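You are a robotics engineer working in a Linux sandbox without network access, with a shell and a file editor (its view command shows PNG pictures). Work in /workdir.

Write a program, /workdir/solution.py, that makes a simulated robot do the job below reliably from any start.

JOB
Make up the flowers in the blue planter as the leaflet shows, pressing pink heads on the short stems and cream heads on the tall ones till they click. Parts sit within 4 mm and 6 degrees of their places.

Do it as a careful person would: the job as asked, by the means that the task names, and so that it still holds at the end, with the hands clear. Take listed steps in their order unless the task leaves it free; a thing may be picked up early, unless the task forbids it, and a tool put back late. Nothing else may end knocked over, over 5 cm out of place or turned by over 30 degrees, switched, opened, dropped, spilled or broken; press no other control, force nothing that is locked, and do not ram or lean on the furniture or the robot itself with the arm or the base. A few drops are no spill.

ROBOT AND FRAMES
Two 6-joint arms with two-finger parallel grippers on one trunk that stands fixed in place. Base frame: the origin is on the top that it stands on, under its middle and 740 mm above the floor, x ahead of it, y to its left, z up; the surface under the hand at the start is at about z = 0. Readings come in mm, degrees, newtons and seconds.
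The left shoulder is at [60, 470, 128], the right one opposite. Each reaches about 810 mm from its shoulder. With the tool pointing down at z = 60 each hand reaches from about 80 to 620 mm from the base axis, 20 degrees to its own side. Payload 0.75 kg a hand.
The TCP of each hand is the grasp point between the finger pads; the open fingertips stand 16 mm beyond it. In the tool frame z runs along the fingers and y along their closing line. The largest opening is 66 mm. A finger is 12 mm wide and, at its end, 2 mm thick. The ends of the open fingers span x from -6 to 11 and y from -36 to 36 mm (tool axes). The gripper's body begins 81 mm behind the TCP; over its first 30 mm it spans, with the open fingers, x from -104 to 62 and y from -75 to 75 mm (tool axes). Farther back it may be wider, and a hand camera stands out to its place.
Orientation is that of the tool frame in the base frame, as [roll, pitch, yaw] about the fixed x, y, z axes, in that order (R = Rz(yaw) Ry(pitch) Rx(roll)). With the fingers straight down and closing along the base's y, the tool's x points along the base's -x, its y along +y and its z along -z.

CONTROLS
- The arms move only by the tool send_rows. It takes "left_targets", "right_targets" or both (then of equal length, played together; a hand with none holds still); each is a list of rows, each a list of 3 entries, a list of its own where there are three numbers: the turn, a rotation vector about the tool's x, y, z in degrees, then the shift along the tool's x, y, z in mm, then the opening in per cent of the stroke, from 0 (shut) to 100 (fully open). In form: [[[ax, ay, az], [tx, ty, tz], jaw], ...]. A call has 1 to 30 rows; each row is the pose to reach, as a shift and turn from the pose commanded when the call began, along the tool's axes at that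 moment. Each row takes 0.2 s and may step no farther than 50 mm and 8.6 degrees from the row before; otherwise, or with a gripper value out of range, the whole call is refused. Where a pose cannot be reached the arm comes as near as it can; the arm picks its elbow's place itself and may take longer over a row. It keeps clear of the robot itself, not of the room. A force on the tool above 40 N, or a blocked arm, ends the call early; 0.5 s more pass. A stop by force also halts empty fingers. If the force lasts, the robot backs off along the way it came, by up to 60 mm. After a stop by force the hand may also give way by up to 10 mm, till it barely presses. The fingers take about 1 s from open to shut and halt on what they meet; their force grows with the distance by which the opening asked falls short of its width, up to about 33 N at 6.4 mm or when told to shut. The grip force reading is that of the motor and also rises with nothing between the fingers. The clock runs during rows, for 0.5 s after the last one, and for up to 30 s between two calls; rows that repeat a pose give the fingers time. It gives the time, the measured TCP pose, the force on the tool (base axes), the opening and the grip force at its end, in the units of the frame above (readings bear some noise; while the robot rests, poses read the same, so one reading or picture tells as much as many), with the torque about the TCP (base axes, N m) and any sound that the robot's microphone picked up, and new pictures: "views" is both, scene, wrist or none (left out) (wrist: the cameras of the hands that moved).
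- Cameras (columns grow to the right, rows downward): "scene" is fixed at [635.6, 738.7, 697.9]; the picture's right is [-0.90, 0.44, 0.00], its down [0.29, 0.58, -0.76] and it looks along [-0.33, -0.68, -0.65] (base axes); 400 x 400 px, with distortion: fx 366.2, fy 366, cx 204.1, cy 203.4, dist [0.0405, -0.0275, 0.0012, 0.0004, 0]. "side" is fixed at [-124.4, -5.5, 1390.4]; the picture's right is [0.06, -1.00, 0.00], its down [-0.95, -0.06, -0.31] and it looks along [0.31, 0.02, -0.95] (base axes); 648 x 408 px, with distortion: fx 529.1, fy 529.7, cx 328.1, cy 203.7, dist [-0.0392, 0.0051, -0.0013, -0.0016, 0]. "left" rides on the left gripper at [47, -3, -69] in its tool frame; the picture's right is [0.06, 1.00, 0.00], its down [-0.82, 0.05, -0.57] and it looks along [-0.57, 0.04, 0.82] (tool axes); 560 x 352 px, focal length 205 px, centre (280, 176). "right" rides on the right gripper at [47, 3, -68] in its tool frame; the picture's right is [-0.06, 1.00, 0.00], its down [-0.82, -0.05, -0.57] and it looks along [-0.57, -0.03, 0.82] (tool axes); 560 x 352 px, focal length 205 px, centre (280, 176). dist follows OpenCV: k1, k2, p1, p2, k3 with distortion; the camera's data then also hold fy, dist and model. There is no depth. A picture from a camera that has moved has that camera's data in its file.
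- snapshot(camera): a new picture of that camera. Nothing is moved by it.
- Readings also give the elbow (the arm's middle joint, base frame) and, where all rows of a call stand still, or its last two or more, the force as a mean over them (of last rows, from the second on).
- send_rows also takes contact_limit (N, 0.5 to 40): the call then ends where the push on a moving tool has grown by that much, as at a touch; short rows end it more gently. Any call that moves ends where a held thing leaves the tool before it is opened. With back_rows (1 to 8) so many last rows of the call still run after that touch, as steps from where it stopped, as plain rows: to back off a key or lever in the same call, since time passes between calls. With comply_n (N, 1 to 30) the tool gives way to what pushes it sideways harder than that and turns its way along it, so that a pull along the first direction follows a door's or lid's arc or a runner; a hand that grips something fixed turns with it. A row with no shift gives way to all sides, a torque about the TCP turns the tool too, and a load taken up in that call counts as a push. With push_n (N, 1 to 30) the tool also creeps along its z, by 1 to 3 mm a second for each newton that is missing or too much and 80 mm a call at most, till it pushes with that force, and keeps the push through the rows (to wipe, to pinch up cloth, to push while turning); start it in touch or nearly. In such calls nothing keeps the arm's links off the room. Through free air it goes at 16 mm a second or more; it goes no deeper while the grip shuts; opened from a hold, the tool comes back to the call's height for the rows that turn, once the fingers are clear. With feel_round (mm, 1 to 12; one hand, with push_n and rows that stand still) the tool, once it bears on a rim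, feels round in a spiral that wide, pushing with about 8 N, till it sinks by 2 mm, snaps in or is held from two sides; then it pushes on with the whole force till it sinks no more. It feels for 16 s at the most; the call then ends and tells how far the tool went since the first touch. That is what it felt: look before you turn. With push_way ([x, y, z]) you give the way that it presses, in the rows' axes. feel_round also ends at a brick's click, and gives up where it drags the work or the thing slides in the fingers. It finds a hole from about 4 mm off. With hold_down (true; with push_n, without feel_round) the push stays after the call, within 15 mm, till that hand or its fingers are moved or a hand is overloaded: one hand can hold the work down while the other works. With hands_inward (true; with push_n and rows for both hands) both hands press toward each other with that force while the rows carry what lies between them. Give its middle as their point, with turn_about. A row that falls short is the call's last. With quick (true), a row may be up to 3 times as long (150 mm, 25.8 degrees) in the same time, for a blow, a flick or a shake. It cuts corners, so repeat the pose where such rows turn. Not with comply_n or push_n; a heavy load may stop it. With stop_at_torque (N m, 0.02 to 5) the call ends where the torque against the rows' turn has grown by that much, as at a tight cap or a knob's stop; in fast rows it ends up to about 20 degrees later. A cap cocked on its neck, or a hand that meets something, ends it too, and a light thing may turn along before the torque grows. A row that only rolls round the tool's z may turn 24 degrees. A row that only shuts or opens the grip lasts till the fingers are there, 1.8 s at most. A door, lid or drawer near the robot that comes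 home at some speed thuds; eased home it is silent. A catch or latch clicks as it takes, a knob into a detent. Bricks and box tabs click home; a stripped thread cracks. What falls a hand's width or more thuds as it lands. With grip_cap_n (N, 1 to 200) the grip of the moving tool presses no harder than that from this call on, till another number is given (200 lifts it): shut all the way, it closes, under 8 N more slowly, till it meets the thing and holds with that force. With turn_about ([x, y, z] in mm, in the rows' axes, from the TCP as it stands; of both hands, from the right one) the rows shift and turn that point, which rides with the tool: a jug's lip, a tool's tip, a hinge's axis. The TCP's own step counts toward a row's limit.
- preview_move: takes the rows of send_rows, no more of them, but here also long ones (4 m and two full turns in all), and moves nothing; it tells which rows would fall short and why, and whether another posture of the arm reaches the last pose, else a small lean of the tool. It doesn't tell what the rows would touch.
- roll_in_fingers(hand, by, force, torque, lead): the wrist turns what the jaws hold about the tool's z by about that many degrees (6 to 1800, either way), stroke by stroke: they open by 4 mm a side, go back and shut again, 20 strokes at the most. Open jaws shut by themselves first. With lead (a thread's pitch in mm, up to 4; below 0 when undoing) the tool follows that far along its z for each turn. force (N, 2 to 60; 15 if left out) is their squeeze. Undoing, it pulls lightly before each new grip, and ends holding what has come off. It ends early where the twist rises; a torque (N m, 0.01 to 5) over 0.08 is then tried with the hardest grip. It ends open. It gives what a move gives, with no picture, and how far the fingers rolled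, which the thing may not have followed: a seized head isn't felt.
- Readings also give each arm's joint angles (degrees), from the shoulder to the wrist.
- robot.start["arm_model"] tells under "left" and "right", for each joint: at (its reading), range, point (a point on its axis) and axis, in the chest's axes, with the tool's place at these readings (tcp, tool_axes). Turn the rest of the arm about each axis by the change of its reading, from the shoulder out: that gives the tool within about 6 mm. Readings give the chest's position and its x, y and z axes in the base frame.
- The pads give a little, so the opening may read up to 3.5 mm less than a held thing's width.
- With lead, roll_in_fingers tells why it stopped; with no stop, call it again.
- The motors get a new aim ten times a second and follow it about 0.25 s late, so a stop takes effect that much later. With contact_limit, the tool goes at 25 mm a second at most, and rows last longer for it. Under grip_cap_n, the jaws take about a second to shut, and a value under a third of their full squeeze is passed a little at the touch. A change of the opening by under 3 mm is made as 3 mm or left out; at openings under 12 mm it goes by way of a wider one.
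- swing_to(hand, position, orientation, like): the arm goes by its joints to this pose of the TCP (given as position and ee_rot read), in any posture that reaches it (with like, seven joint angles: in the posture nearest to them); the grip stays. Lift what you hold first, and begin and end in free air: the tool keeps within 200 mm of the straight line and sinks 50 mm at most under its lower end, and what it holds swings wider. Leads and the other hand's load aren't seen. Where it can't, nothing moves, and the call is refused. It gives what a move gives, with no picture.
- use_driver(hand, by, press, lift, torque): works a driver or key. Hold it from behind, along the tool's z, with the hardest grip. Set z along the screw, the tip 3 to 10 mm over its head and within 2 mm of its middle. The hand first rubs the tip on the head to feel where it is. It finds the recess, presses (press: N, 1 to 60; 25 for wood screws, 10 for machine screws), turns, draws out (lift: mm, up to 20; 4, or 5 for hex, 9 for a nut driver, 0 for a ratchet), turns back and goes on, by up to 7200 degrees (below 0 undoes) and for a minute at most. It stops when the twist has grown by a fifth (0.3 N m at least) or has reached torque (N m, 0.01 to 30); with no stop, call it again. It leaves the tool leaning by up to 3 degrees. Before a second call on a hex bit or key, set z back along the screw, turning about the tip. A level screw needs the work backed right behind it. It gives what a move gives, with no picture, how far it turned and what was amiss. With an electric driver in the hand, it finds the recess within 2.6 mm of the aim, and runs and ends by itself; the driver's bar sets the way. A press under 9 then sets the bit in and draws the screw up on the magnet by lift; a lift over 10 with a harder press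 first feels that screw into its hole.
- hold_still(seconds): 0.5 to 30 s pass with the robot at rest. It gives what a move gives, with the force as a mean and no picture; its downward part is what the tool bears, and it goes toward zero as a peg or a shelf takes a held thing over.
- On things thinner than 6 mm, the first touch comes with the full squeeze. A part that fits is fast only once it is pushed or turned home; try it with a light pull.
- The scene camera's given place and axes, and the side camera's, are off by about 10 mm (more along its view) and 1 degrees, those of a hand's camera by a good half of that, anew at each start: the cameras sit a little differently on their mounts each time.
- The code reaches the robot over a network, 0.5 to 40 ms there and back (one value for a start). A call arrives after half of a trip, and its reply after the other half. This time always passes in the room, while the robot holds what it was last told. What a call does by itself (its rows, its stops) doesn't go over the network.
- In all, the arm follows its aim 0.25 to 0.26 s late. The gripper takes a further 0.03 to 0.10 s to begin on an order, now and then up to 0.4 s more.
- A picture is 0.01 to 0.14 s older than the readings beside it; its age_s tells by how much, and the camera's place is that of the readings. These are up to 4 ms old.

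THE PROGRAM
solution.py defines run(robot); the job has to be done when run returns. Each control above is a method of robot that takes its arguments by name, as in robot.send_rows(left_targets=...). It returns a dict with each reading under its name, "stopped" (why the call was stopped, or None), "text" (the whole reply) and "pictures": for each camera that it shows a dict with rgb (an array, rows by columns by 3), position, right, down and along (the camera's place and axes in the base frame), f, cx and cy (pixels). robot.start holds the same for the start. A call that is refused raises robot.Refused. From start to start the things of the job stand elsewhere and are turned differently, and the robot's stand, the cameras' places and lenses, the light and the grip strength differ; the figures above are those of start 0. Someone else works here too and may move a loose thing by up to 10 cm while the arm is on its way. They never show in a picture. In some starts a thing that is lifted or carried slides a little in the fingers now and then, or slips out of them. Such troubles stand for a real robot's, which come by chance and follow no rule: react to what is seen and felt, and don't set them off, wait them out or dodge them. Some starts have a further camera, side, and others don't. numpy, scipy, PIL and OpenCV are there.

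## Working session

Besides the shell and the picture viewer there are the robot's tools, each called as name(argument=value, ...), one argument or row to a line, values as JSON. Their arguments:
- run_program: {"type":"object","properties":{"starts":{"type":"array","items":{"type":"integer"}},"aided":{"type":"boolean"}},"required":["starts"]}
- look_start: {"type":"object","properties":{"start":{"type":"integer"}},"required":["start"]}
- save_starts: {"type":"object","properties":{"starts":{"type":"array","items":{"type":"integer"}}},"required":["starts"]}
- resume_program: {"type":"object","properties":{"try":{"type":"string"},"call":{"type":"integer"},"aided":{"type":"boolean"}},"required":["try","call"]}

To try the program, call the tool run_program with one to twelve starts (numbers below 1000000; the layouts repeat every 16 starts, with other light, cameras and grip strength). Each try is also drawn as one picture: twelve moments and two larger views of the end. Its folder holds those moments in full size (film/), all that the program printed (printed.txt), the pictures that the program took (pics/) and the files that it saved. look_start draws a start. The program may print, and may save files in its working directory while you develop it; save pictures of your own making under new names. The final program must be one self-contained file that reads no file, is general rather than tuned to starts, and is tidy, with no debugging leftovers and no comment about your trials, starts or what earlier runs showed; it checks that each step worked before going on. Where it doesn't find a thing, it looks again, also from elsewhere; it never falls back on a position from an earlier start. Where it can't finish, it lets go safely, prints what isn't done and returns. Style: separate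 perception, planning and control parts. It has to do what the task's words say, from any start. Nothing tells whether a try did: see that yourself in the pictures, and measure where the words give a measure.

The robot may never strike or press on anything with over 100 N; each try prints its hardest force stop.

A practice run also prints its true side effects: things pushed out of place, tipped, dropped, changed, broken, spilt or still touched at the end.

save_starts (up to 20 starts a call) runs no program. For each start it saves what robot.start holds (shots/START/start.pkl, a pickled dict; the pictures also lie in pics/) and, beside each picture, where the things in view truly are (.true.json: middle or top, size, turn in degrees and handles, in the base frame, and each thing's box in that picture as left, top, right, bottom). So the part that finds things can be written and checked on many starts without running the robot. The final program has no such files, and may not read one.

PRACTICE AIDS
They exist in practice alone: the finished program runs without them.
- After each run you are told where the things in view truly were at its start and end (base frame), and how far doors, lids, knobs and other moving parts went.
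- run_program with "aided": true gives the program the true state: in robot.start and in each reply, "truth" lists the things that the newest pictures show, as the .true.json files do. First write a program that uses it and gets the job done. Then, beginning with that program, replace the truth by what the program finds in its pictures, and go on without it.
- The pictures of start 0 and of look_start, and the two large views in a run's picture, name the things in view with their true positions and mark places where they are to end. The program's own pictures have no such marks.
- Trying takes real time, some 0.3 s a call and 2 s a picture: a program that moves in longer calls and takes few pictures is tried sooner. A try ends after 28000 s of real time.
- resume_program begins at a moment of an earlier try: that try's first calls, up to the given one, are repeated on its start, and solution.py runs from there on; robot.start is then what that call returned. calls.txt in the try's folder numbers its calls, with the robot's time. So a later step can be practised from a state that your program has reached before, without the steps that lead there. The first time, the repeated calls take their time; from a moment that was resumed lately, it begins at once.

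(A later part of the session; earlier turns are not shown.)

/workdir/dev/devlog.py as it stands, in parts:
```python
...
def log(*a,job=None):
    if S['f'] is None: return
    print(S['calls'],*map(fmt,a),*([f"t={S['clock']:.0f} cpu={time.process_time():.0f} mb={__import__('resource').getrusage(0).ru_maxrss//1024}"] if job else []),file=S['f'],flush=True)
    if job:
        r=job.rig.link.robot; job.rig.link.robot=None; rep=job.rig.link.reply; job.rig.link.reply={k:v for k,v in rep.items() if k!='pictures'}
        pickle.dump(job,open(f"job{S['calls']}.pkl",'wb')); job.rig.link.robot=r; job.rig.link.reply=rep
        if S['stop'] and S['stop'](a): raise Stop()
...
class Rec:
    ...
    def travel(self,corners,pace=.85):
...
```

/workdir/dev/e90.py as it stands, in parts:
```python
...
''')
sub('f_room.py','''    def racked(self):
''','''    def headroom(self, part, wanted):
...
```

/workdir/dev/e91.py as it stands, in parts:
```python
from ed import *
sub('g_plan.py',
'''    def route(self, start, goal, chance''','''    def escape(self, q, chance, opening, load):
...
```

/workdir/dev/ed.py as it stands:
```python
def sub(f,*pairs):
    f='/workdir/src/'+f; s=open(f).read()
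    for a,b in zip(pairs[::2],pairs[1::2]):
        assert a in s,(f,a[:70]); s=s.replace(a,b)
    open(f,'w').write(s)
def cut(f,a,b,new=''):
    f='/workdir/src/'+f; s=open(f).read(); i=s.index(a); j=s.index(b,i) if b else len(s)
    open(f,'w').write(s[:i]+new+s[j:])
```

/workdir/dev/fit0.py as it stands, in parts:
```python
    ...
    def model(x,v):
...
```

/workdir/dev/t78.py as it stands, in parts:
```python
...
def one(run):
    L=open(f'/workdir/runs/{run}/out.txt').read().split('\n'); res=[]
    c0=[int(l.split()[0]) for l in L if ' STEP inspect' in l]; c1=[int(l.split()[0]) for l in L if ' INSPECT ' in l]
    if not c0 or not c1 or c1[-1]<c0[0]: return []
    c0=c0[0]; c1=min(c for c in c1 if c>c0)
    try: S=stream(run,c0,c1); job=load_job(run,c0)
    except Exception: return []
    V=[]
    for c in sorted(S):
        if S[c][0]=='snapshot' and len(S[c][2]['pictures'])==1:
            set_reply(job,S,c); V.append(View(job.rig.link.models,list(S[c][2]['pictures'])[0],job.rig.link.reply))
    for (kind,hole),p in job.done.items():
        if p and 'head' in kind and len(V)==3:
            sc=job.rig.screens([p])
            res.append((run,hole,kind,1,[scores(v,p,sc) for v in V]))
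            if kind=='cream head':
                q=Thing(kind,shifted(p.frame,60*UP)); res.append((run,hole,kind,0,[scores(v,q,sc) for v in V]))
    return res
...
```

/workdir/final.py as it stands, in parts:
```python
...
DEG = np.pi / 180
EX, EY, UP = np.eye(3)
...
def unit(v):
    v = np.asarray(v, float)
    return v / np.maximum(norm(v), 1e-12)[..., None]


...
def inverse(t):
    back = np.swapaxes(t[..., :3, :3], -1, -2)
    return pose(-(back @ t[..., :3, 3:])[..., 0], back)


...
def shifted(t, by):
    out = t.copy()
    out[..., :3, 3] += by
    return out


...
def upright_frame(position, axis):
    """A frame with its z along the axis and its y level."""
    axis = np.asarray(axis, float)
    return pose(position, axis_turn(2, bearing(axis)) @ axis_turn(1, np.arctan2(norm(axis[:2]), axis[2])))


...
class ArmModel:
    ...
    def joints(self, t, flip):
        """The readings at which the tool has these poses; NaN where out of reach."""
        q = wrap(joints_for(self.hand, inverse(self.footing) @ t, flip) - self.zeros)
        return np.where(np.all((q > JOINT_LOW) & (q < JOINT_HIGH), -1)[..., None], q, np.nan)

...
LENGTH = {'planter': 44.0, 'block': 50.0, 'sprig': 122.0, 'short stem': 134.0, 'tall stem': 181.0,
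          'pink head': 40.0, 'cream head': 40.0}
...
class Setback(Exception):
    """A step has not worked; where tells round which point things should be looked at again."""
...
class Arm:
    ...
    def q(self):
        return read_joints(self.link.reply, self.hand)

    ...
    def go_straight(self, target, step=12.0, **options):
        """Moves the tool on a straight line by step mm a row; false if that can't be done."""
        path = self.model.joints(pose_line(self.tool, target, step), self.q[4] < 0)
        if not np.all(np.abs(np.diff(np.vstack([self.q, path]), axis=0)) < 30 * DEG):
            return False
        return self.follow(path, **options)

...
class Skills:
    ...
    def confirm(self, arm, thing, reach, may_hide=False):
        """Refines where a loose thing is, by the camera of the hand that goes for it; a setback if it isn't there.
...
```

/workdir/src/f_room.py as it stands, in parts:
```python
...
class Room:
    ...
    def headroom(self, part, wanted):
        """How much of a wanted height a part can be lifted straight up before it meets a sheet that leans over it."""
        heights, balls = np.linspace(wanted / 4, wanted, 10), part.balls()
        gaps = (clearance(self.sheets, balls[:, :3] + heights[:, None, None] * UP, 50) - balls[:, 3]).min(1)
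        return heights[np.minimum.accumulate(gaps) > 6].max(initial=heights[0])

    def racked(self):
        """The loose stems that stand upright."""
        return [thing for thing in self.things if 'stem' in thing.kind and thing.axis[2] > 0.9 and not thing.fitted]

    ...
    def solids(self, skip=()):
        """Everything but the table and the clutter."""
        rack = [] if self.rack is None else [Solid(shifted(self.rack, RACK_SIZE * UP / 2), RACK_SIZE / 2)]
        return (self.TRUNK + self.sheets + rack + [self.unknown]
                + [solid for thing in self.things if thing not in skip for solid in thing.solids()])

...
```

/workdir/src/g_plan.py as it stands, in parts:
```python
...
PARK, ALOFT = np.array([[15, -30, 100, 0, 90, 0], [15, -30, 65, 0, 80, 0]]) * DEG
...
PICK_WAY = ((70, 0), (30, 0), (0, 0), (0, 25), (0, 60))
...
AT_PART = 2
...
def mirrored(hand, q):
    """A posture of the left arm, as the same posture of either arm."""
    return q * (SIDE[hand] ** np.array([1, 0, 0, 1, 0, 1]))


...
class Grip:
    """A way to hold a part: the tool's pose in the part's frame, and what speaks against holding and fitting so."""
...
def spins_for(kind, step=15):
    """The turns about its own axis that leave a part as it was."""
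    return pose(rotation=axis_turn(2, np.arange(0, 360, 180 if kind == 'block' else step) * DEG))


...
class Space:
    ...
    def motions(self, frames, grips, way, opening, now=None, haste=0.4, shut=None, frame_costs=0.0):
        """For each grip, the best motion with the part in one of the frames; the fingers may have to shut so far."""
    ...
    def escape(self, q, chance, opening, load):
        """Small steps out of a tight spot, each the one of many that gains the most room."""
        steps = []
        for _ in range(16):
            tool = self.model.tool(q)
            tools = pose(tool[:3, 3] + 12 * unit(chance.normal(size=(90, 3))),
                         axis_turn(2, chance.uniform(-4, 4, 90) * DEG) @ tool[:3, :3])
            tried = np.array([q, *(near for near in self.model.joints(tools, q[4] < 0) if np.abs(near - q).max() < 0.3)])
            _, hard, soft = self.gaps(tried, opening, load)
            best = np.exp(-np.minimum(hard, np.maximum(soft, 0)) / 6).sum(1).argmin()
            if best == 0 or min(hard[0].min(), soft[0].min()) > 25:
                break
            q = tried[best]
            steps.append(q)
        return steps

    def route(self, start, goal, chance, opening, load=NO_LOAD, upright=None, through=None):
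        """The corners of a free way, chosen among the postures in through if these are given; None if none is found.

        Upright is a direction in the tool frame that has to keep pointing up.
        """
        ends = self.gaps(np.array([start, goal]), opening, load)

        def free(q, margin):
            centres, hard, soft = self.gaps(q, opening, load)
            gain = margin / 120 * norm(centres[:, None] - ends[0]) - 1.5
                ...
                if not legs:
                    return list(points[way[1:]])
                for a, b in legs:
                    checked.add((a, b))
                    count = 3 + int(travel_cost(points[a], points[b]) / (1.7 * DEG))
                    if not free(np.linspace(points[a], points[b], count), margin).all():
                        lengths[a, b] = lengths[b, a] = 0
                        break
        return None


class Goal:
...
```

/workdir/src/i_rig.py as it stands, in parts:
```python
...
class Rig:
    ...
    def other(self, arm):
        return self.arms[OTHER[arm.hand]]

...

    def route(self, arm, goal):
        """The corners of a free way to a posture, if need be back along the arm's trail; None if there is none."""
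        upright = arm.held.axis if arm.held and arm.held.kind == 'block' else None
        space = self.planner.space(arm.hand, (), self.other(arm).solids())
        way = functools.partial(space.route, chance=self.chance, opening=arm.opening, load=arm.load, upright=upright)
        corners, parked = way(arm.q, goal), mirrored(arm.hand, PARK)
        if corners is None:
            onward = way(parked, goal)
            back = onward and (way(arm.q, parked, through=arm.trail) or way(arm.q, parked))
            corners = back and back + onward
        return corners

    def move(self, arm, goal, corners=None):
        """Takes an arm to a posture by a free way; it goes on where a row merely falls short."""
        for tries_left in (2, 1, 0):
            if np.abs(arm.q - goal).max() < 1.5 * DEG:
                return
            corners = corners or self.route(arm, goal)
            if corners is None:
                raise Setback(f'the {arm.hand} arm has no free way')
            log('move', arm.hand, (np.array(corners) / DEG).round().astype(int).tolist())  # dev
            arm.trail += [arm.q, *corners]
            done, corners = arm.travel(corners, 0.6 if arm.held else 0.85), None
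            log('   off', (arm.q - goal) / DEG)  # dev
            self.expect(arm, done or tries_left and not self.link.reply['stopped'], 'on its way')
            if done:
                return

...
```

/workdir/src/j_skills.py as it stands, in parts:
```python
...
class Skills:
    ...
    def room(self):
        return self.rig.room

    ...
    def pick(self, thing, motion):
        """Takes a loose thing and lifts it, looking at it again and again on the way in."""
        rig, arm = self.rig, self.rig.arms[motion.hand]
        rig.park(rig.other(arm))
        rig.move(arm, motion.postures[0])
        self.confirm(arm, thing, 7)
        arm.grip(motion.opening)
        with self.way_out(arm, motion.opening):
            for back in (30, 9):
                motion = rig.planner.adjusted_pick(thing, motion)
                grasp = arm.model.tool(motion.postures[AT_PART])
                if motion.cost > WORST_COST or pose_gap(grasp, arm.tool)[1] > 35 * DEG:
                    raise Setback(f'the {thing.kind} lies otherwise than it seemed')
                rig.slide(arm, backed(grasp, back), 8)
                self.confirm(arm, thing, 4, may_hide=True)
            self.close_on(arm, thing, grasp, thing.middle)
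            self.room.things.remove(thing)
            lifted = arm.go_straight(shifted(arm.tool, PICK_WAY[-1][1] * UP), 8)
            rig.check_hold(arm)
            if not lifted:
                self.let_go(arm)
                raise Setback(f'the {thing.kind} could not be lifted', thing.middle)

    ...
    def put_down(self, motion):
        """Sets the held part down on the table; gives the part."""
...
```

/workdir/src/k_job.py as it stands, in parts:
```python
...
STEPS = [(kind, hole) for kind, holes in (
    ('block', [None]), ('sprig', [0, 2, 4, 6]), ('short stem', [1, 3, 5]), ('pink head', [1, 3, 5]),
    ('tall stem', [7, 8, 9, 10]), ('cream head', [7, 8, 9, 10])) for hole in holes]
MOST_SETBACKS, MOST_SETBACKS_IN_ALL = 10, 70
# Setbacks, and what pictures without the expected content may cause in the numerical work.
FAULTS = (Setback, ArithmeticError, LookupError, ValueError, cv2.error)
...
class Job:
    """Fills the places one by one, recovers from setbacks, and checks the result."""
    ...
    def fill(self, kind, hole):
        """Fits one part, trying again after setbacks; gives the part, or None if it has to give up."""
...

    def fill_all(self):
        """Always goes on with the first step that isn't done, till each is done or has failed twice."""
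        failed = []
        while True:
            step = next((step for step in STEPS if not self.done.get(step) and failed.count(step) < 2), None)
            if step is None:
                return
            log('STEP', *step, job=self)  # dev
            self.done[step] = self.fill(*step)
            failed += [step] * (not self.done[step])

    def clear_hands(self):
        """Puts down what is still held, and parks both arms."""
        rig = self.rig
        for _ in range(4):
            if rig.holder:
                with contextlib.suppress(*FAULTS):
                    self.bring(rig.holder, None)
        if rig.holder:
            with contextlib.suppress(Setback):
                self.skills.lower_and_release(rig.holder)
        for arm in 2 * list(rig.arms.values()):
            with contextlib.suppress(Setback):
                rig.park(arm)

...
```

```bash
cd /workdir/dev && cat > e92.py <<'E'
from ed import *
sub('g_plan.py','''            tried = np.array([q, *(near for near in self.model.joints(tools, q[4] < 0) if np.abs(near - q).max() < 0.3)])
''','''            tried = np.vstack([q, self.model.joints(tools, q[4] < 0)])
            tried = tried[np.abs(tried - q).max(1) < 17 * DEG]
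''')
cut('i_rig.py','''    def route(self, arm, goal):''','''    def move(self''','''    def route(self, arm, goal):
        """The corners of a free way to a posture; empty if there is none.

        If need be, it leads back along the arm's trail, or first by small steps out of a tight spot.
        """
        upright = arm.held.axis if arm.held and arm.held.kind == 'block' else None
        space, parked = self.planner.space(arm.hand, (), self.other(arm).solids()), mirrored(arm.hand, PARK)
        way = functools.partial(space.route, chance=self.chance, opening=arm.opening, load=arm.load, upright=upright)

        def way_from(start):
            corners = way(start, goal)
            if corners:
                return corners
            onward = way(parked, goal)
            back = onward and (way(start, parked, through=arm.trail) or way(start, parked))
            return back and back + onward

        corners = way_from(arm.q)
        if corners:
            return corners
        steps = space.escape(arm.q, self.chance, arm.opening, arm.load)
        onward = steps and way_from(steps[-1])
        log('ESCAPE', len(steps), bool(onward))  # dev
        return onward and steps + onward

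''')
sub('i_rig.py','''            if corners is None:
                raise Setback(f'the {arm.hand} arm has no free way')''','''            if not corners:
                raise Setback(f'the {arm.hand} arm has no free way')''')
sub('g_plan.py','''chosen among the postures in through if these are given; None if none is found.''','''chosen among the postures in through if these are given; empty if none is found.''',
'''                        break
        return None
''','''                        break
        return []
''')
sub('f_room.py','''        """How much of a wanted height a part can be lifted straight up before it meets a sheet that leans over it."""
''','''        """How much of a wanted height a part can be lifted straight up before it meets a sheet that leans over it."""
        if part in self.racked():
            return wanted
''')
sub('j_skills.py','''            self.room.things.remove(thing)
            lifted = arm.go_straight(shifted(arm.tool, PICK_WAY[-1][1] * UP), 8)
''','''            lift = self.room.headroom(thing, PICK_WAY[-1][1])
            log('lift', lift)  # dev
            self.room.things.remove(thing)
            lifted = arm.go_straight(shifted(arm.tool, lift * UP), 8)
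''')
cut('k_job.py','''    def fill_all(self):''','''    def clear_hands''','''    def fill_all(self):
        """Takes the steps in their order, which is free only among parts of a kind; stops at one that keeps failing."""
        failed = []
        while True:
            to_do = [step for step in STEPS if not self.done.get(step)]
            step = min((step for step in to_do if step[0] == to_do[0][0]), key=failed.count, default=None)
            if step is None or failed.count(step) == MOST_ROUNDS:
                return
            log('STEP', *step, job=self)  # dev
            self.done[step] = self.fill(*step)
            failed += [step] * (not self.done[step])

''')
sub('k_job.py','MOST_SETBACKS, MOST_SETBACKS_IN_ALL = 10, 70\n','''# How many setbacks make a round of tries at a place, how many rounds a place gets, and the limit for the whole job.
MOST_SETBACKS, MOST_ROUNDS, MOST_SETBACKS_IN_ALL = 10, 3, 80
''')
E
python e92.py && grep -n "\.route(" ../src/*.py && cat >> devlog.py <<'E'
def tuck(job):
    """lays the far sprig under the leaflet's end, to practise the way out"""
    import k_job
    from k_job import upright_frame,unit,LENGTH,Goal,spins_for,Grip,inverse,Setback,UP,shifted,AT_PART,Motion,grips_for,cheapest
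    bring=k_job.Job.bring; todo=[1]
    def patched(self,arm,place):
        if not todo or arm.held.kind!='sprig': return bring(self,arm,place)
        todo.pop(); rig=self.rig; held=arm.held; best=None
        for mid in ([655,-182,24],[660,-186,24],[665,-190,24]):
            for a in (.25,.45,.65):
                ax=unit(np.array([-.85,a,.3])); fr=upright_frame(np.array(mid)-ax*LENGTH['sprig']/2,ax)
                m=rig.planner.space(arm.hand).motions(fr@spins_for('sprig',5),[Grip('sprig',inverse(held.frame))],((0,15),(0,10),(0,0),(20,0),(50,0)),22)[0]
                log('tuck',mid,a,m.cost)
                if best is None or m.cost<best.cost-5: best=m
        sp=rig.planner.space(arm.hand); steps=sp.escape(best.postures[0],rig.chance,arm.opening,arm.load)
        rig.move(arm,steps[-1]); arm.travel(steps[::-1][1:]+[best.postures[0]],.4)
        part=self.skills.put_down(best)
        raise Setback('(injected) tucked',part.middle)
    k_job.Job.bring=patched
E
cd .. && python dev/build.py check && python dev/build.py dev "patch=devlog.tuck, stop=lambda a: a[:2]==('STEP','short stem'), resume=('054_start7777',286)"
```

```text
../src/i_rig.py:78:            corners = corners or self.route(arm, goal)
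../src/i_rig.py:107:            corners = self.route(arm, posture)
2991 lines; longest 120
```

resume_program(
  try="054_start7777",
  call=286,
)

```text
start 7777: the program ran to its end; ended at 843 s after 182 calls; force stops 0; side effects: none; picture: runs/055_start7777/film.png
truly, at the start (base frame, mm): blue stoneware planter middle [227.0, 124.0, 22.0], turned -101.0 degrees; drilled oak block middle [474.0, 70.0, 25.0], turned -112.0 degrees; leaf sprig middle [394.0, -316.0, 39.0], turned 54.0 degrees; leaf sprig middle [116.0, -206.0, 26.0], turned -99.0 degrees; leaf sprig middle [324.0, -160.0, 26.0], turned 100.0 degrees; leaf sprig middle [733.0, -204.0, 16.0], turned -90.0 degrees; short flower stem middle [458.0, -134.0, 73.0], turned -89.0 degrees; short flower stem middle [459.0, -200.0, 73.0], turned -89.0 degrees; short flower stem middle [460.0, -265.0, 73.0], turned -89.0 degrees; tall flower stem middle [515.0, -102.0, 97.0], turned -89.0 degrees; tall flower stem middle [516.0, -168.0, 97.0], turned -89.0 degrees; tall flower stem middle [517.0, -234.0, 97.0], turned -89.0 degrees; tall flower stem middle [519.0, -299.0, 97.0], turned -89.0 degrees; pink flower head middle [336.0, 120.0, 20.0], turned -105.0 degrees; pink flower head middle [237.0, 563.0, 20.0], turned 61.0 degrees; pink flower head middle [319.0, 411.0, 30.0], turned 21.0 degrees
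truly, at the end (base frame, mm): blue stoneware planter middle [227.0, 124.0, 22.0], turned -102.0 degrees; drilled oak block middle [227.0, 125.0, 33.0], turned -102.0 degrees; leaf sprig middle [205.0, 95.0, 69.0], turned 124.0 degrees; leaf sprig middle [217.0, 162.0, 69.0], turned -144.0 degrees; leaf sprig middle [232.0, 232.0, 69.0], turned -177.0 degrees; leaf sprig middle [189.0, 26.0, 69.0], turned -107.0 degrees; short flower stem middle [458.0, -134.0, 73.0], turned -89.0 degrees; short flower stem middle [459.0, -200.0, 73.0], turned -89.0 degrees; short flower stem middle [460.0, -265.0, 73.0], turned -89.0 degrees; tall flower stem middle [515.0, -102.0, 97.0], turned -89.0 degrees; tall flower stem middle [516.0, -168.0, 97.0], turned -89.0 degrees; tall flower stem middle [517.0, -234.0, 97.0], turned -89.0 degrees; tall flower stem middle [517.0, -295.0, 97.0], turned -89.0 degrees; pink flower head middle [336.0, 120.0, 20.0], turned -105.0 degrees; pink flower head middle [237.0, 563.0, 20.0], turned 61.0 degrees; pink flower head middle [319.0, 411.0, 30.0], turned 21.0 degrees
sprig: the fingers did not shut on the sprig
sprig: the fingers did not get round the sprig
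sprig: (injected) tucked
```

```bash
cd /workdir && cp bak/cand_v5.py solution.py; grep -v "creep\| off " runs/055_start7777/out.txt | cut -c1-200
```

```text
286 STEP sprig 6 t=0 cpu=1 mb=93
286 PICK sprig [ 722. -210.   22.] right 6.4 7.1  
286 move left [[-111 15 121 70 85 -136] [-105 8 120 73 83 -127] [15 -30 100 0 90 0]]
287 move right [[39 14 78 70 60 40] [8 32 67 50 33 -151] [11 43 66 47 36 -149]]
290 confirm sprig 0.91 112 [ 1.6  2.2 -1. ] [1.4 0.8 0. ]
293 confirm sprig 0.9 149 [ 0.2  1.5 -1.5] [ 1.3  1.8 -0. ]
295 confirm sprig 0.93 86 [-0.8  0.5 -1.5] [ 2.1  1.1 -0. ]
303 closed 0 23.5 [51.7 -0.  29.9] [-0.92  0.   -0.4 ]
305 SETBACK the fingers did not shut on the sprig
305 move right [[12 35 42 32 34 -144] [-15 -30 100 0 90 0]]
308 move right [[9 15 76 33 54 133] [9 25 72 33 49 133]]
309 viewpoint right [-95. -95. 238.]
310 move right [[10 16 72 23 56 114] [25 11 85 -7 46 16]]
311 viewpoint right [-242.  -66.  213.]
312 move right [[18 42 36 16 66 136]]
313 viewpoint right [-70.   2. 264.]
314 move right [[10 39 46 13 62 -116]]
316 viewpoint right [ -43. -168.  206.]
317 move right [[-15 -30 100 0 90 0]]
319 move left [[-59 40 36 41 45 136]]
321 viewpoint left [-279.  163.  360.]
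322 move left [[-24 34 55 -42 50 120]]
323 viewpoint left [-110.  408.  226.]
324 move left [[15 -30 100 0 90 0]]
325 found [[sprig [ 738. -197.   15.] [-0.72  0.67  0.21]]]
325 PICK sprig [ 738. -197.   15.] right 31.9 33.1  
325 move right [[-13 -4 50 19 75 -81] [11 48 60 53 38 -148]]
328 confirm sprig 1 121 [ 0.76  0.97 -0.36] [-0.36 -0.21  0.  ]
331 confirm sprig 0.99 156 [0.08 0.67 0.1 ] [-0.18  0.08 -0.  ]
333 confirm sprig 1 86 [-0.3   0.75  0.01] [-0.03  0.14 -0.  ]
338 SETBACK the fingers did not get round the sprig
338 move right [[-4 15 52 25 57 -102] [-15 -30 100 0 90 0]]
341 move right [[-2 -18 83 13 76 35] [9 27 75 54 36 115]]
342 viewpoint right [-96. -94. 237.]
343 move right [[18 12 79 16 31 91] [34 -5 96 -35 46 52] [43 -4 116 -63 36 20]]
345 viewpoint right [-340.  -93.  191.]
346 move right [[7 39 37 -152 -67 -2]]
347 viewpoint right [ -38. -144.  295.]
348 move right [[25 29 61 -3 52 146]]
349    ! send_rows {'right hand out of reach, approached as far as the arm can': "row 26 (row 26: the arm can't take that pose from this posture; short by 5.0 mm and 7.0 degrees)"}
349 move right [[25 29 61 -3 52 146]]
351 viewpoint right [-128.   -1.  237.]
352 move right [[-15 -30 100 0 90 0]]
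353 move left [[-31 38 41 -42 43 -136]]
354 viewpoint left [-162.  279.  356.]
355 move left [[-21 36 53 -43 52 121]]
357 viewpoint left [-110.  409.  226.]
358 move left [[15 -30 100 0 90 0]]
359 found [[sprig [ 739. -199.   17.] [-0.73  0.65  0.23]]]
359 PICK sprig [ 739. -199.   17.] right 33.6 43.5  relay
359 move right [[5 16 71 64 54 7] [13 43 75 74 21 13]]
361 confirm sprig 1 72 [2.1 1.1 0.3] [-0.73 -0.42 -0.  ]
364 confirm sprig 1 81 [ 0.49  0.92 -0.03] [-0.99 -0.43 -0.  ]
366 confirm sprig 0.97 84 [-0.3  1.  -0.2] [-0.9 -1.   0. ]
370 closed 3.6 32.9 [-47.6   0.   23.6] [ 0.96 -0.   -0.28]
370 lift 60
371 tuck [655 -182 24] 0.25 2.57
371 tuck [655 -182 24] 0.45 25.66
371 tuck [655 -182 24] 0.65 27.53
371 tuck [660 -186 24] 0.25 2.26
371 tuck [660 -186 24] 0.45 13.57
371 tuck [660 -186 24] 0.65 22.04
371 tuck [665 -190 24] 0.25 1.96
371 tuck [665 -190 24] 0.45 5.93
371 tuck [665 -190 24] 0.65 27.94
371 move right [[10 62 36 55 60 26]]
388 SETBACK (injected) tucked
388 move right [[4 14 68 42 57 3] [-15 -30 100 0 90 0]]
390 move right [[21 31 53 -2 66 -104]]
391 viewpoint right [ -35. -132.  236.]
392 move right [[28 13 72 -7 58 -52] [34 2 96 -14 46 29]]
393 viewpoint right [-244.  -66.  211.]
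394 move right [[25 16 65 4 72 97] [22 33 46 10 77 128]]
395 viewpoint right [-70. -18. 262.]
396 move right [[4 32 67 40 55 -147]]
398 viewpoint right [   0. -213.  165.]
399 move right [[4 22 71 39 60 -147] [-15 -30 100 0 90 0]]
400 move left [[-42 33 50 -17 51 -108]]
401 viewpoint left [-190.  190.  300.]
402 move left [[-15 46 35 -50 73 131]]
404 viewpoint left [ -1. 423. 227.]
405 move left [[15 -30 100 0 90 0]]
406 found [[short stem [ 457. -202.   70.] [-0. -0.  1.]] [tall stem [ 514. -238.   94.] [ 0.02 -0.03  1.  ]] [tall stem [ 512. -106.   93.] [ 0.03 -0.04  1.  ]] [tall stem [ 513. -172.   94.] [ 0.02 
406 PICK sprig [ 648. -194.   26.] right 3.2 11.7  relay
406 move right [[-1 5 71 27 66 11] [12 37 75 49 41 6]]
408 confirm sprig 1 90 [0.82 0.99 0.44] [-0.58 -0.66 -0.  ]
411 confirm sprig 1 103 [-0.42  0.78  0.08] [-0.76 -0.86 -0.  ]
413 confirm sprig 1 113 [-1.5  0.7 -0.1] [-0.91 -0.64  0.  ]
417 closed 3.9 33.3 [-43.   -0.    7.8] [ 0.99  0.   -0.1 ]
417 lift 15
418 HOLD sprig right 8.6  relay
418 ESCAPE 5 True
418 move right [[14 47 63 51 40 10] [14 46 65 50 38 11] [13 45 67 50 37 13] [13 42 71 50 33 14] [12 41 73 52 34 11] [10 31 70 47 40 18] [31 26 37 16 74 -109] [51 45 45 13 83 -128]]
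429 PICK sprig [410.   1.  26.] left 1.2 2.4  
429 move right [[49 36 52 13 87 -130] [-15 -30 100 0 90 0]]
431 move left [[-37 45 55 -37 83 -28]]
433 confirm sprig 1 103 [-6.9 -0.2  2. ] [-0.45  0.98 -0.  ]
436 confirm sprig 1 133 [0.26 0.4  0.62] [ 1.3 -0.2  0. ]
438 confirm sprig 1 155 [0.6 0.5 1.1] [ 2.5  0.2 -0. ]
442 closed 3.9 33.1 [45.6 -0.  15.5] [-0.95  0.   -0.31]
442 lift 60
443 HOLD sprig left 1.2  
443 move left [[-95 -1 103 76 64 -95] [-95 12 118 91 61 -126]]
446 move right [[54 2 117 64 41 -21]]
447 viewpoint right [   1. -140.   92.]
448 gauge [0.84 61 0.97] [0.93 158 0.82]
448    goal [186.  24.  58.] change [-4.9 -0.8 -1.3] sd 3.71 tilt [ 2.3 -0.9]
450 move right [[48 0 114 62 52 6] [44 25 104 83 71 107]]
451 viewpoint right [119. -69.  91.]
452 gauge [1 59 0.94] [1 159 1]
452    goal [186.1  26.2  56.9] change [ 0.   2.2 -1.1] sd 0.83 tilt [-0.02 -0.52]
465 depth 25.04
468 shows sprig 0.4 [0.97] 13 [ 0.13  0.2  -0.  ]
468 STEP short stem 1 t=843 cpu=23 mb=169
```

```bash
cd /workdir && ls runs/055_start7777 | grep "^s_" | head -12; sed -n 1,24p runs/055_start7777/out.txt | cut -c1-160; cd dev; python - <<'E'
import cv2,glob,numpy as np
F=sorted(glob.glob('/workdir/runs/055_start7777/s_*confirm.jpg'))[:9]
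ims=[cv2.imread(f) for f in F]
P=sorted((int(p.split('/')[-1].split('_')[0]),p) for p in glob.glob('/workdir/runs/055_start7777/pics/*right.png'))
print([n for n,_ in P][:24])
raw=[cv2.resize(cv2.imread(p),(495,311)) for n,p in P[:6]]
top=np.vstack([np.hstack(ims[i:i+3]) for i in (0,3,6)])
right=np.vstack([np.hstack(raw[i:i+2]) for i in (0,2,4)])
right=cv2.copyMakeBorder(right,0,990-right.shape[0],0,0,0)
cv2.imwrite('/workdir/v/a.png',np.hstack([top,right]))
E
```

```text
s_0290_001_confirm.jpg
s_0293_002_confirm.jpg
s_0295_003_confirm.jpg
s_0328_004_confirm.jpg
s_0331_005_confirm.jpg
s_0333_006_confirm.jpg
s_0361_007_confirm.jpg
s_0364_008_confirm.jpg
s_0366_009_confirm.jpg
s_0408_010_confirm.jpg
s_0411_011_confirm.jpg
s_0413_012_confirm.jpg
286 STEP sprig 6 t=0 cpu=1 mb=93
286 PICK sprig [ 722. -210.   22.] right 6.4 7.1  
286 move left [[-111 15 121 70 85 -136] [-105 8 120 73 83 -127] [15 -30 100 0 90 0]]
287    off [-0.08 -0.   -0.14 -0.04  0.44  0.11]
287 move right [[39 14 78 70 60 40] [8 32 67 50 33 -151] [11 43 66 47 36 -149]]
289    off [-0.1  0.3 -1.1 -0.4  1.1  0.5]
290 confirm sprig 0.91 112 [ 1.6  2.2 -1. ] [1.4 0.8 0. ]
293 confirm sprig 0.9 149 [ 0.2  1.5 -1.5] [ 1.3  1.8 -0. ]
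295 confirm sprig 0.93 86 [-0.8  0.5 -1.5] [ 2.1  1.1 -0. ]
295       creep [  3.5   2.7 -10.5] [-7.6 -2.8  1.3]
296       creep [  2.2   2.1 -10.7] [-0.7 -0.9  1.7]
297       creep [ 2.8  1.7 -8. ] [1.1 0.4 1.3]
298       creep [ 3.3  2.6 -5.5] [1.1 0.1 1. ]
299       creep [3.8 3.2 0.1] [-6.7 -2.4  2.2]
300       creep [ 1.9  3.2 -0.1] [-7.9 -2.3  1.2]
301       creep [-0.7  2.   0.1] [-8.2 -2.   1.2]
302       creep [-0.65  0.58  0.3 ] [-8.4 -2.9  1.2]
303 closed 0 23.5 [51.7 -0.  29.9] [-0.92  0.   -0.4 ]
305 SETBACK the fingers did not shut on the sprig
305 move right [[12 35 42 32 34 -144] [-15 -30 100 0 90 0]]
307    off [-0.2  1.1 -0.9  0.4  0.4 -0.7]
308 move right [[9 15 76 33 54 133] [9 25 72 33 49 133]]
309    off [-0.1  0.1 -0.8  0.5  1.1 -0. ]
309 viewpoint right [-95. -95. 238.]
[325, 330, 333, 335, 351, 353, 355, 359, 371, 374, 376, 386, 390, 392, 396, 406, 409, 411, 438, 440, 442, 446, 455, 458]
```

View /workdir/v/a.png

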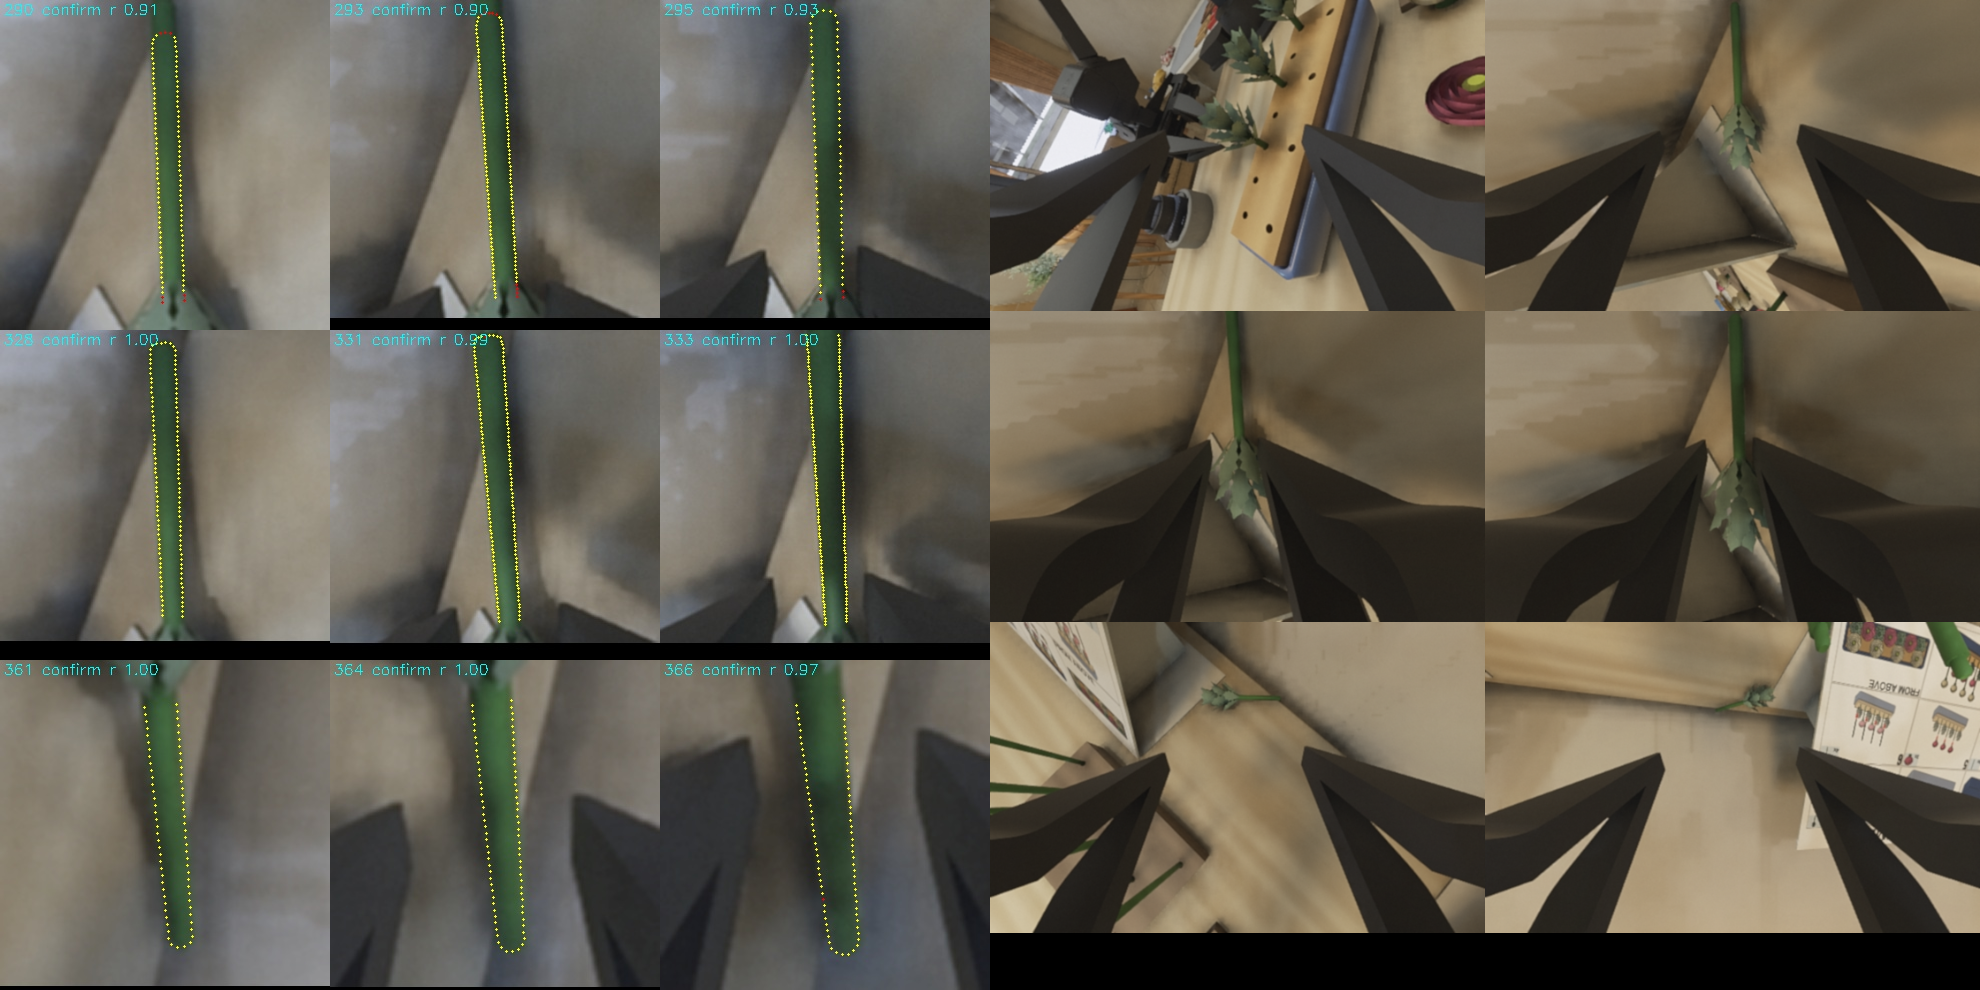

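```bash
cd /workdir && for d in runs/0[3-5]*_start*; do n=${d##*start}; if [ $((n%16)) -eq 1 ]; then echo "== $d"; grep "^sprig" $d/printed.txt | uniq -c; grep -h "PICK sprig \[ 7" $d/out.txt 2>/dev/null; fi; done; grep -n "def settled" -B2 -A26 src/b_parts.py; grep -n "def refit_thing" -A32 src/*.py; grep -n "def fit_thing" -A22 src/*.py
```

```text
== runs/030_start17
     10 sprig: no way to take a sprig was found
      1 sprig: the fingers did not get round the sprig
      1 sprig: the sprig did not go into its place
      1 sprig: the sprig has slipped in the fingers
1278 PICK sprig [ 730. -214.   17.] right 35.2 46.7  relay
1308 PICK sprig [ 730. -214.   17.] right 35.3 44.7  relay
== runs/032_start17
      1 sprig: the sprig has slipped in the fingers
283 PICK sprig [ 720. -208.   19.] right 6.7 7.6  
== runs/036_start209
== runs/039_start5009
283 PICK sprig [ 728. -209.   15.] right 36.7 37.6  
== runs/040_start5009
263 PICK sprig [ 727. -210.   15.] right 38.1 39  
== runs/043_start17
== runs/043_start5009
== runs/046_start90001
== runs/051_start90017
== runs/053_start7777
      1 sprig: the sprig is not where it was
     19 sprig: the right arm has no free way
== runs/054_start7777
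      1 sprig: the fingers did not shut on the sprig
286 PICK sprig [ 722. -210.   22.] right 6.4 7.1  
324 PICK sprig [ 733. -211.   21.] right 9.7 10.7  
== runs/055_start7777
      1 sprig: the fingers did not shut on the sprig
      1 sprig: the fingers did not get round the sprig
      1 sprig: (injected) tucked
286 PICK sprig [ 722. -210.   22.] right 6.4 7.1  
325 PICK sprig [ 738. -197.   15.] right 31.9 33.1  
359 PICK sprig [ 739. -199.   17.] right 33.6 43.5  relay
107-        return carry(self.frame, np.vstack([piece.corners for piece in SHAPES[self.kind]]))
108-
109:    def settled(self):
110-        """Puts right what can't be: a head at rest that leans a little, a part that reaches into the table."""
111-        if 'head' in self.kind and abs(self.axis[2]) > 0.96:
112-            axis = UP * np.sign(self.axis[2])
113-            self.frame = upright_frame(self.at(BOWL_HEIGHT) - BOWL_HEIGHT * axis, axis)
114-        self.frame = shifted(self.frame, max(0, -self.corners[:, 2].min()) * UP)
115-        return self
116-
117-    def same_as(self, other):
118-        """Whether both take up the same space."""
119-        return family(self.kind) == family(other.kind) and norm(self.middle - other.middle) < 25
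120-
121-    def solids(self):
122-        return [Solid(self.frame @ pose(middle), half, radius) for middle, half, radius in BULK[self.kind]]
123-
124-    def balls(self):
125-        """Balls (x, y, z, radius) that fill it."""
126-        balls = []
127-        for middle, half, radius in BULK[self.kind]:
128-            spans = [np.linspace(-h, h, 1 + int(np.ceil(h / 8))) for h in half]
129-            balls += [[*carry(self.frame, np.add(middle, spot)), radius] for spot in itertools.product(*spans)]
130-        return np.array(balls)
src/e_find.py:109:def refit_thing(thing, view, reach, screens):
src/e_find.py-110-    """Fits a loose thing to a picture from near by; a head or a lying stem may turn out to be another way round."""
src/e_find.py-111-    best = fit_thing(thing, [view], reach, 1.0, screens, RAISED_SHAPES)
src/e_find.py-112-    if 'stem' in thing.kind and thing.axis[2] < 0.95:
src/e_find.py-113-        stem, length = Thing(thing.kind, best.frame), LENGTH[thing.kind]
src/e_find.py-114-        foot, top = (narrowing(stem, end, view, screens) - (STEM_RADIUS - PEG_RADIUS) for end in (0, length))
src/e_find.py-115-        log('ends', foot, top)  # dev
src/e_find.py-116-        if np.nansum([foot, -top]) > 0.4:
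src/e_find.py-117-            best.frame = upright_frame(stem.at(length), -stem.axis)
src/e_find.py-118-    if 'head' in thing.kind and best.evenness < 0.8:
src/e_find.py-119-        bowl, least = carry(best.frame, BOWL_HEIGHT * UP), max(best.evenness + 0.12, 0.68)
src/e_find.py-120-        for axis in np.vstack([UP, -UP, sphere_directions(40)]):
src/e_find.py-121-            fit = fit_thing(Thing(thing.kind, upright_frame(bowl - BOWL_HEIGHT * axis, axis)), [view], 4, 1.5, screens,
src/e_find.py-122-                            RAISED_SHAPES)
src/e_find.py-123-            if fit.evenness > least:
src/e_find.py-124-                best, least = fit, fit.evenness
src/e_find.py-125-    return best
src/e_find.py-126-
src/e_find.py-127-
src/e_find.py-128-def fits_farther_along(fit):
src/e_find.py-129-    """Whether the block fits a picture better elsewhere along its length, where its sides would look the same."""
src/e_find.py-130-    def score(one):
src/e_find.py-131-        return one.agreement + 0.2 * max(one.end_seen(side * BLOCK_SIZE[0] / 2, 0) for side in (-1, 1))
src/e_find.py-132-
src/e_find.py-133-    others = (fit_thing(Thing('block', fit.frame @ pose(slide * EX)), fit.views, 5, 1.0, fit.screens)
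src/e_find.py-134-              for slide in np.r_[-104:-8:8, 16:105:8])
src/e_find.py-135-    return any(score(other) > score(fit) + 0.07 and len(other.hits) > len(fit.hits) / 2
src/e_find.py-136-               and norm(other.frame[:3, 3] - fit.frame[:3, 3]) > 9 for other in others)
src/e_find.py-137-
src/e_find.py-138-
src/e_find.py-139-def best_fit(kind, frames, views, reach, slack):
src/e_find.py-140-    """The thing as it fits best, starting from each of the frames, and how well it does."""
src/e_find.py-141-    if not frames:
src/e_find.py:76:def fit_thing(thing, views, reach, slack=1.0, screens=(), shapes=SHAPES):
src/e_find.py-77-    """Fits a loose thing to the views that see it best; slack scales how far it may be off."""
src/e_find.py-78-    def closeness(view):
src/e_find.py-79-        pixel, depth = view.project(thing.middle)
src/e_find.py-80-        return (depth > 30) * sample(clear_mask(view), pixel[None, None])[0, 0] / norm(view.eye - thing.middle)
src/e_find.py-81-
src/e_find.py-82-    spread = {'planter': [4, 4, 1, 0.2, 0.2, 2], 'block': [4, 4, 2, 1, 1, 2]}.get(thing.kind, [3, 3, 3, 4, 4, 0.1])
src/e_find.py-83-    above = -np.inf
src/e_find.py-84-    if thing.kind == 'planter':
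src/e_find.py-85-        above = thing.at(35)[2]
src/e_find.py-86-    elif 'stem' in thing.kind and thing.axis[2] > 0.95:
src/e_find.py-87-        above = thing.at(55)[2]
src/e_find.py-88-    best = sorted(views, key=closeness, reverse=True)[:10]
src/e_find.py-89-    return Fit(shapes[thing.kind], thing.frame, best, slack * np.array(spread),
src/e_find.py-90-               (0, 0, LENGTH[thing.kind] / 2), thing.frame[:3, :3], above=above, screens=screens).run(reach)
src/e_find.py-91-
src/e_find.py-92-
src/e_find.py-93-def narrowing(stem, end, view, screens):
src/e_find.py-94-    """By how much (mm) a stem looks thinner at one end than a little farther along; NaN if that isn't seen."""
src/e_find.py-95-    way = np.sign(LENGTH[stem.kind] / 2 - end)
src/e_find.py-96-    rod = lathe([(end, STEM_RADIUS), (end + 26 * way, STEM_RADIUS)], 'green')
src/e_find.py-97-    for _, points, pixels, normals in outline(view, stem.frame, [rod], screens=screens, spacing=0.7):
src/e_find.py-98-        pixel_size = view.project(stem.at(end))[1] / view.focal
```

```bash
cd /workdir && sed -n '/^class Fit/,/^def fit_thing/p' src/d_fit.py | head -190; grep -n "def find_small_parts" -A70 src/e_find.py
```

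```text
class Fit:
    """A part's frame, fitted so that its outline lies on the edges in the pictures.

    spread tells how far it may shift (mm) and turn (degrees) about the pivot, along the given axes.
    With a carrier (a pose) the frame and the axes are given relative to that.
    Only what lies above the given level, and behind none of the screens (solids), counts.
    """

    SWELL = 0.6  # By so many pixels, blur may push the whole outline out or in.

    def __init__(self, shape, frame, views, spread, pivot=(0, 0, 0), axes=np.eye(3), carrier=np.eye(4),
                 above=-np.inf, screens=()):
        self.shape, self.views, self.carrier, self.screens = shape, views, carrier, screens
        self.first, self.axes, self.pivot, self.above = frame, axes, carry(frame, pivot), above
        self.spread = np.array(spread, float) * [1, 1, 1, DEG, DEG, DEG]
        self.frame, self.moved = frame, np.zeros(6)
        self.agreement, self.doubt = 0.0, np.diag(self.spread ** 2)
        (self.hits, self.colours), (self.places, self.facings) = np.zeros((2, 0)), np.zeros((2, 0, 3))

    def run(self, reach=6.0):
        """Edges are first sought within reach (mm), then ever nearer."""
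        while True:
            self.step(reach)
            if reach < 0.8:
                return self
            reach *= 0.55

    def step(self, reach):
        """Moves the part toward the edges that are found within a reach (mm) of its outline."""
        frame, axes, found = self.carrier @ self.frame, self.carrier[:3, :3] @ self.axes, []
        pivot = carry(self.carrier, self.pivot + self.axes @ self.moved[:3])
        for view in self.views:
            for piece, points, pixels, normals in outline(view, frame, self.shape, self.above, self.screens):
                depth = view.project(points)[1]
                reaches = np.maximum([reach, 0], 0.6 * piece.roughness)
                span, near = np.clip(reaches * view.focal / depth.mean(), 1.5, 30)
                miss, clearness = find_edges(view, piece.colour, pixels, normals, span)
                noise = np.hypot(0.7 * span, piece.roughness * view.focal / depth)
                away = -(normals * (pixels - view.centre)).sum(1)
                slope = np.c_[view.focal * normals, away] / depth[:, None] @ view.camera[:3, :3].T
                found.append((np.c_[slope @ axes, np.cross(points - pivot, slope) @ axes] * self.spread, miss,
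                              clearness / (1 + (1.6 * miss / span) ** 2) ** 2 / noise ** 2,
                              clearness * (np.abs(miss) < near), carry(inverse(frame), points),
                              (unit(slope) @ frame[:3, :3]) ** 2, np.full(len(miss), piece.colour)))
        if not found:
            self.agreement = 0.0
            (self.hits, self.colours), (self.places, self.facings) = np.zeros((2, 0)), np.zeros((2, 0, 3))
            return
        rows, misses, weights, self.hits, self.places, self.facings, self.colours = map(np.concatenate, zip(*found))
        rows = np.c_[rows, np.full(len(rows), self.SWELL)]
        doubt = np.linalg.inv(rows.T @ (rows * weights[:, None]) + np.eye(7))[:6]
        self.moved += self.spread * (doubt @ (rows.T @ (weights * misses) - np.r_[self.moved / self.spread, 0]))
        spin = turn(self.axes @ self.moved[3:])
        self.frame = pose(self.pivot + self.axes @ self.moved[:3] - spin @ self.pivot, spin) @ self.first
        self.agreement = self.hits.mean()
        self.doubt = doubt[:, :6] * np.outer(self.spread, self.spread)

    @property
    def evenness(self):
        """The agreement, with each colour counting alike."""
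        return np.mean([self.hits[self.colours == colour].mean() for colour in set(self.colours)] or 0)

    def end_seen(self, place, axis=2):
        """How well (0 to 1) the pictures bear out that the part ends at this place along one of its axes."""
        weight = self.facings[:, axis] * (np.abs(self.places[:, axis] - place) < 2.5)
        return weight @ self.hits / (weight.sum() + 0.1)

    def doubt_at(self, point):
        """The covariance of a point of the part, along the axes that its frame is given in."""
        lever = carry(self.frame, point) - self.pivot - self.axes @ self.moved[:3]
        slope = np.c_[self.axes, np.cross(self.axes.T, lever).T]
        return slope @ self.doubt @ slope.T
257:def find_small_parts(evidence, low, high, allowed):
258-    """Sprigs, stems and heads in a box of space, the clearest first; allowed(points) rules places out."""
259-    things = []
260-    for colour, size, heights in (('stalk', 8, (36, 7)), ('pink', 25, (25,))):
261-        spots = evidence.peaks(colour, low, high, 0.9)
262-        spots = spots[allowed(spots) & ((colour == 'stalk') | (spots[:, 2] < 90))]
263-        for _ in range(40):
264-            support = evidence.support(colour, spots)
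265-            spots, support = spots[support > 0.9], support[support > 0.9]
266-            if not len(spots):
267-                break
268-            spot, thing, agreement = spots[support.argmax()], None, 0
269-            if colour == 'stalk':
270-                thing, agreement = name_rod(evidence, *trace_line(evidence, spot))
271-            if agreement < LEAST_AGREEMENT and spot[2] < 110:
272-                near = norm(spots - spot) < size
273-                thing, agreement = name_head(evidence, np.average(spots[near], 0, support[near] ** 4), heights)
274-            if agreement >= LEAST_AGREEMENT and not any(thing.same_as(other) for other in things):
275-                things.append(thing)
276-                evidence.explain(thing)
277-            spots = spots[norm(spots - spot) > 1.7 * size]
278-    return things
279-
280-
281-def between_pads(kind, frame):
282-    """A part's frame in the tool's, as shut fingers make it: centred and, unless it is round, squared up."""
283-    grip = carry(inverse(frame), GRIP_POINT) * UP
284-    if kind == 'block':
285-        square = turn_between(frame[:3, 1], EY * np.sign(frame[1, 1]))
286-    else:
287-        square = turn_between(frame[:3, 2], frame[:3, 2] * [1, 'head' in kind, 1])
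288-    return pose(carry(frame, grip) * [1, 0, 1], square @ frame[:3, :3]) @ pose(-grip)
289-
290-
291-# How a held part may have slipped, the likeliest first: how unlikely that is, its swivel between the fingers
292-# (degrees), and its slides along itself and toward the fingertips (mm).
293-SLIPS = sorted((abs(angle) / 300 + abs(slide) / 120 + out / 100, angle, slide, out) for angle, slide, out in
294-               itertools.product((0, -9, 9, -20, 20, -34, 34, -50, 50), (0, -5, 5, -11, 11, -19, 19), (0, 7)))
295-
296-
297-def find_held(held, hand, view, screens, by_foot):
298-    """Fits a held part, in its hand's tool frame, to the other hand's picture; None if that doesn't show it well.
299-
300-    by_foot asks that the part's lower end be seen as well.
301-    """
302-    tool = view.models[hand].tool(view.joints[hand])
303-    need = by_foot * {'block': 0, 'head': 0.3}.get(family(held.kind), 0.65)
304-    spread, axes = [3, 3, 3, 1.5, 4, 1], np.eye(3)
305-    if 'head' in held.kind:
306-        # A bowl may sit askew in any way, but a picture only tells its turn about the line of sight.
307-        spread, axes = [3, 3, 3, 1.5, 1.5, 7], turn_between(UP, carry(inverse(tool), view.eye) - held.middle)
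308-    best, best_score = None, 0.45
309-    for doubt, angle, slide, out in SLIPS:
310-        frame = (pose(GRIP_POINT + out * UP, axis_turn(1, angle * DEG)) @ pose(-GRIP_POINT)
311-                 @ held.frame @ pose(slide * (EX if held.kind == 'block' else UP)))
312-        fit = Fit(RAISED_SHAPES[held.kind], frame, [view], spread, carry(inverse(frame), GRIP_POINT) * UP, axes, tool,
313-                  screens=screens).run(5)
314-        score = fit.agreement * (1 - need * (1 - fit.end_seen(0))) * min(len(fit.hits) / 20, 1) - doubt
315-        if score > best_score:
316-            best, best_score = fit, score
317-        if best_score > max(0.65 - 2 * doubt, 0.5):
318-            break
319-    return best
320-
321-
322-def find_base(base, seat, view, screens):
323-    """Fits the part that another is to go into or onto, near the seat; None if the picture doesn't show it there."""
324-    if 'stem' not in base.kind:
325-        fit = Fit(SHAPES[base.kind], base.frame, [view], [3, 3, 3, 0.4, 0.4, 1], seat, screens=screens,
326-                  above=base.at(LENGTH[base.kind] - 9)[2]).run(6)
327-        return fit if fit.agreement > 0.5 else None
```

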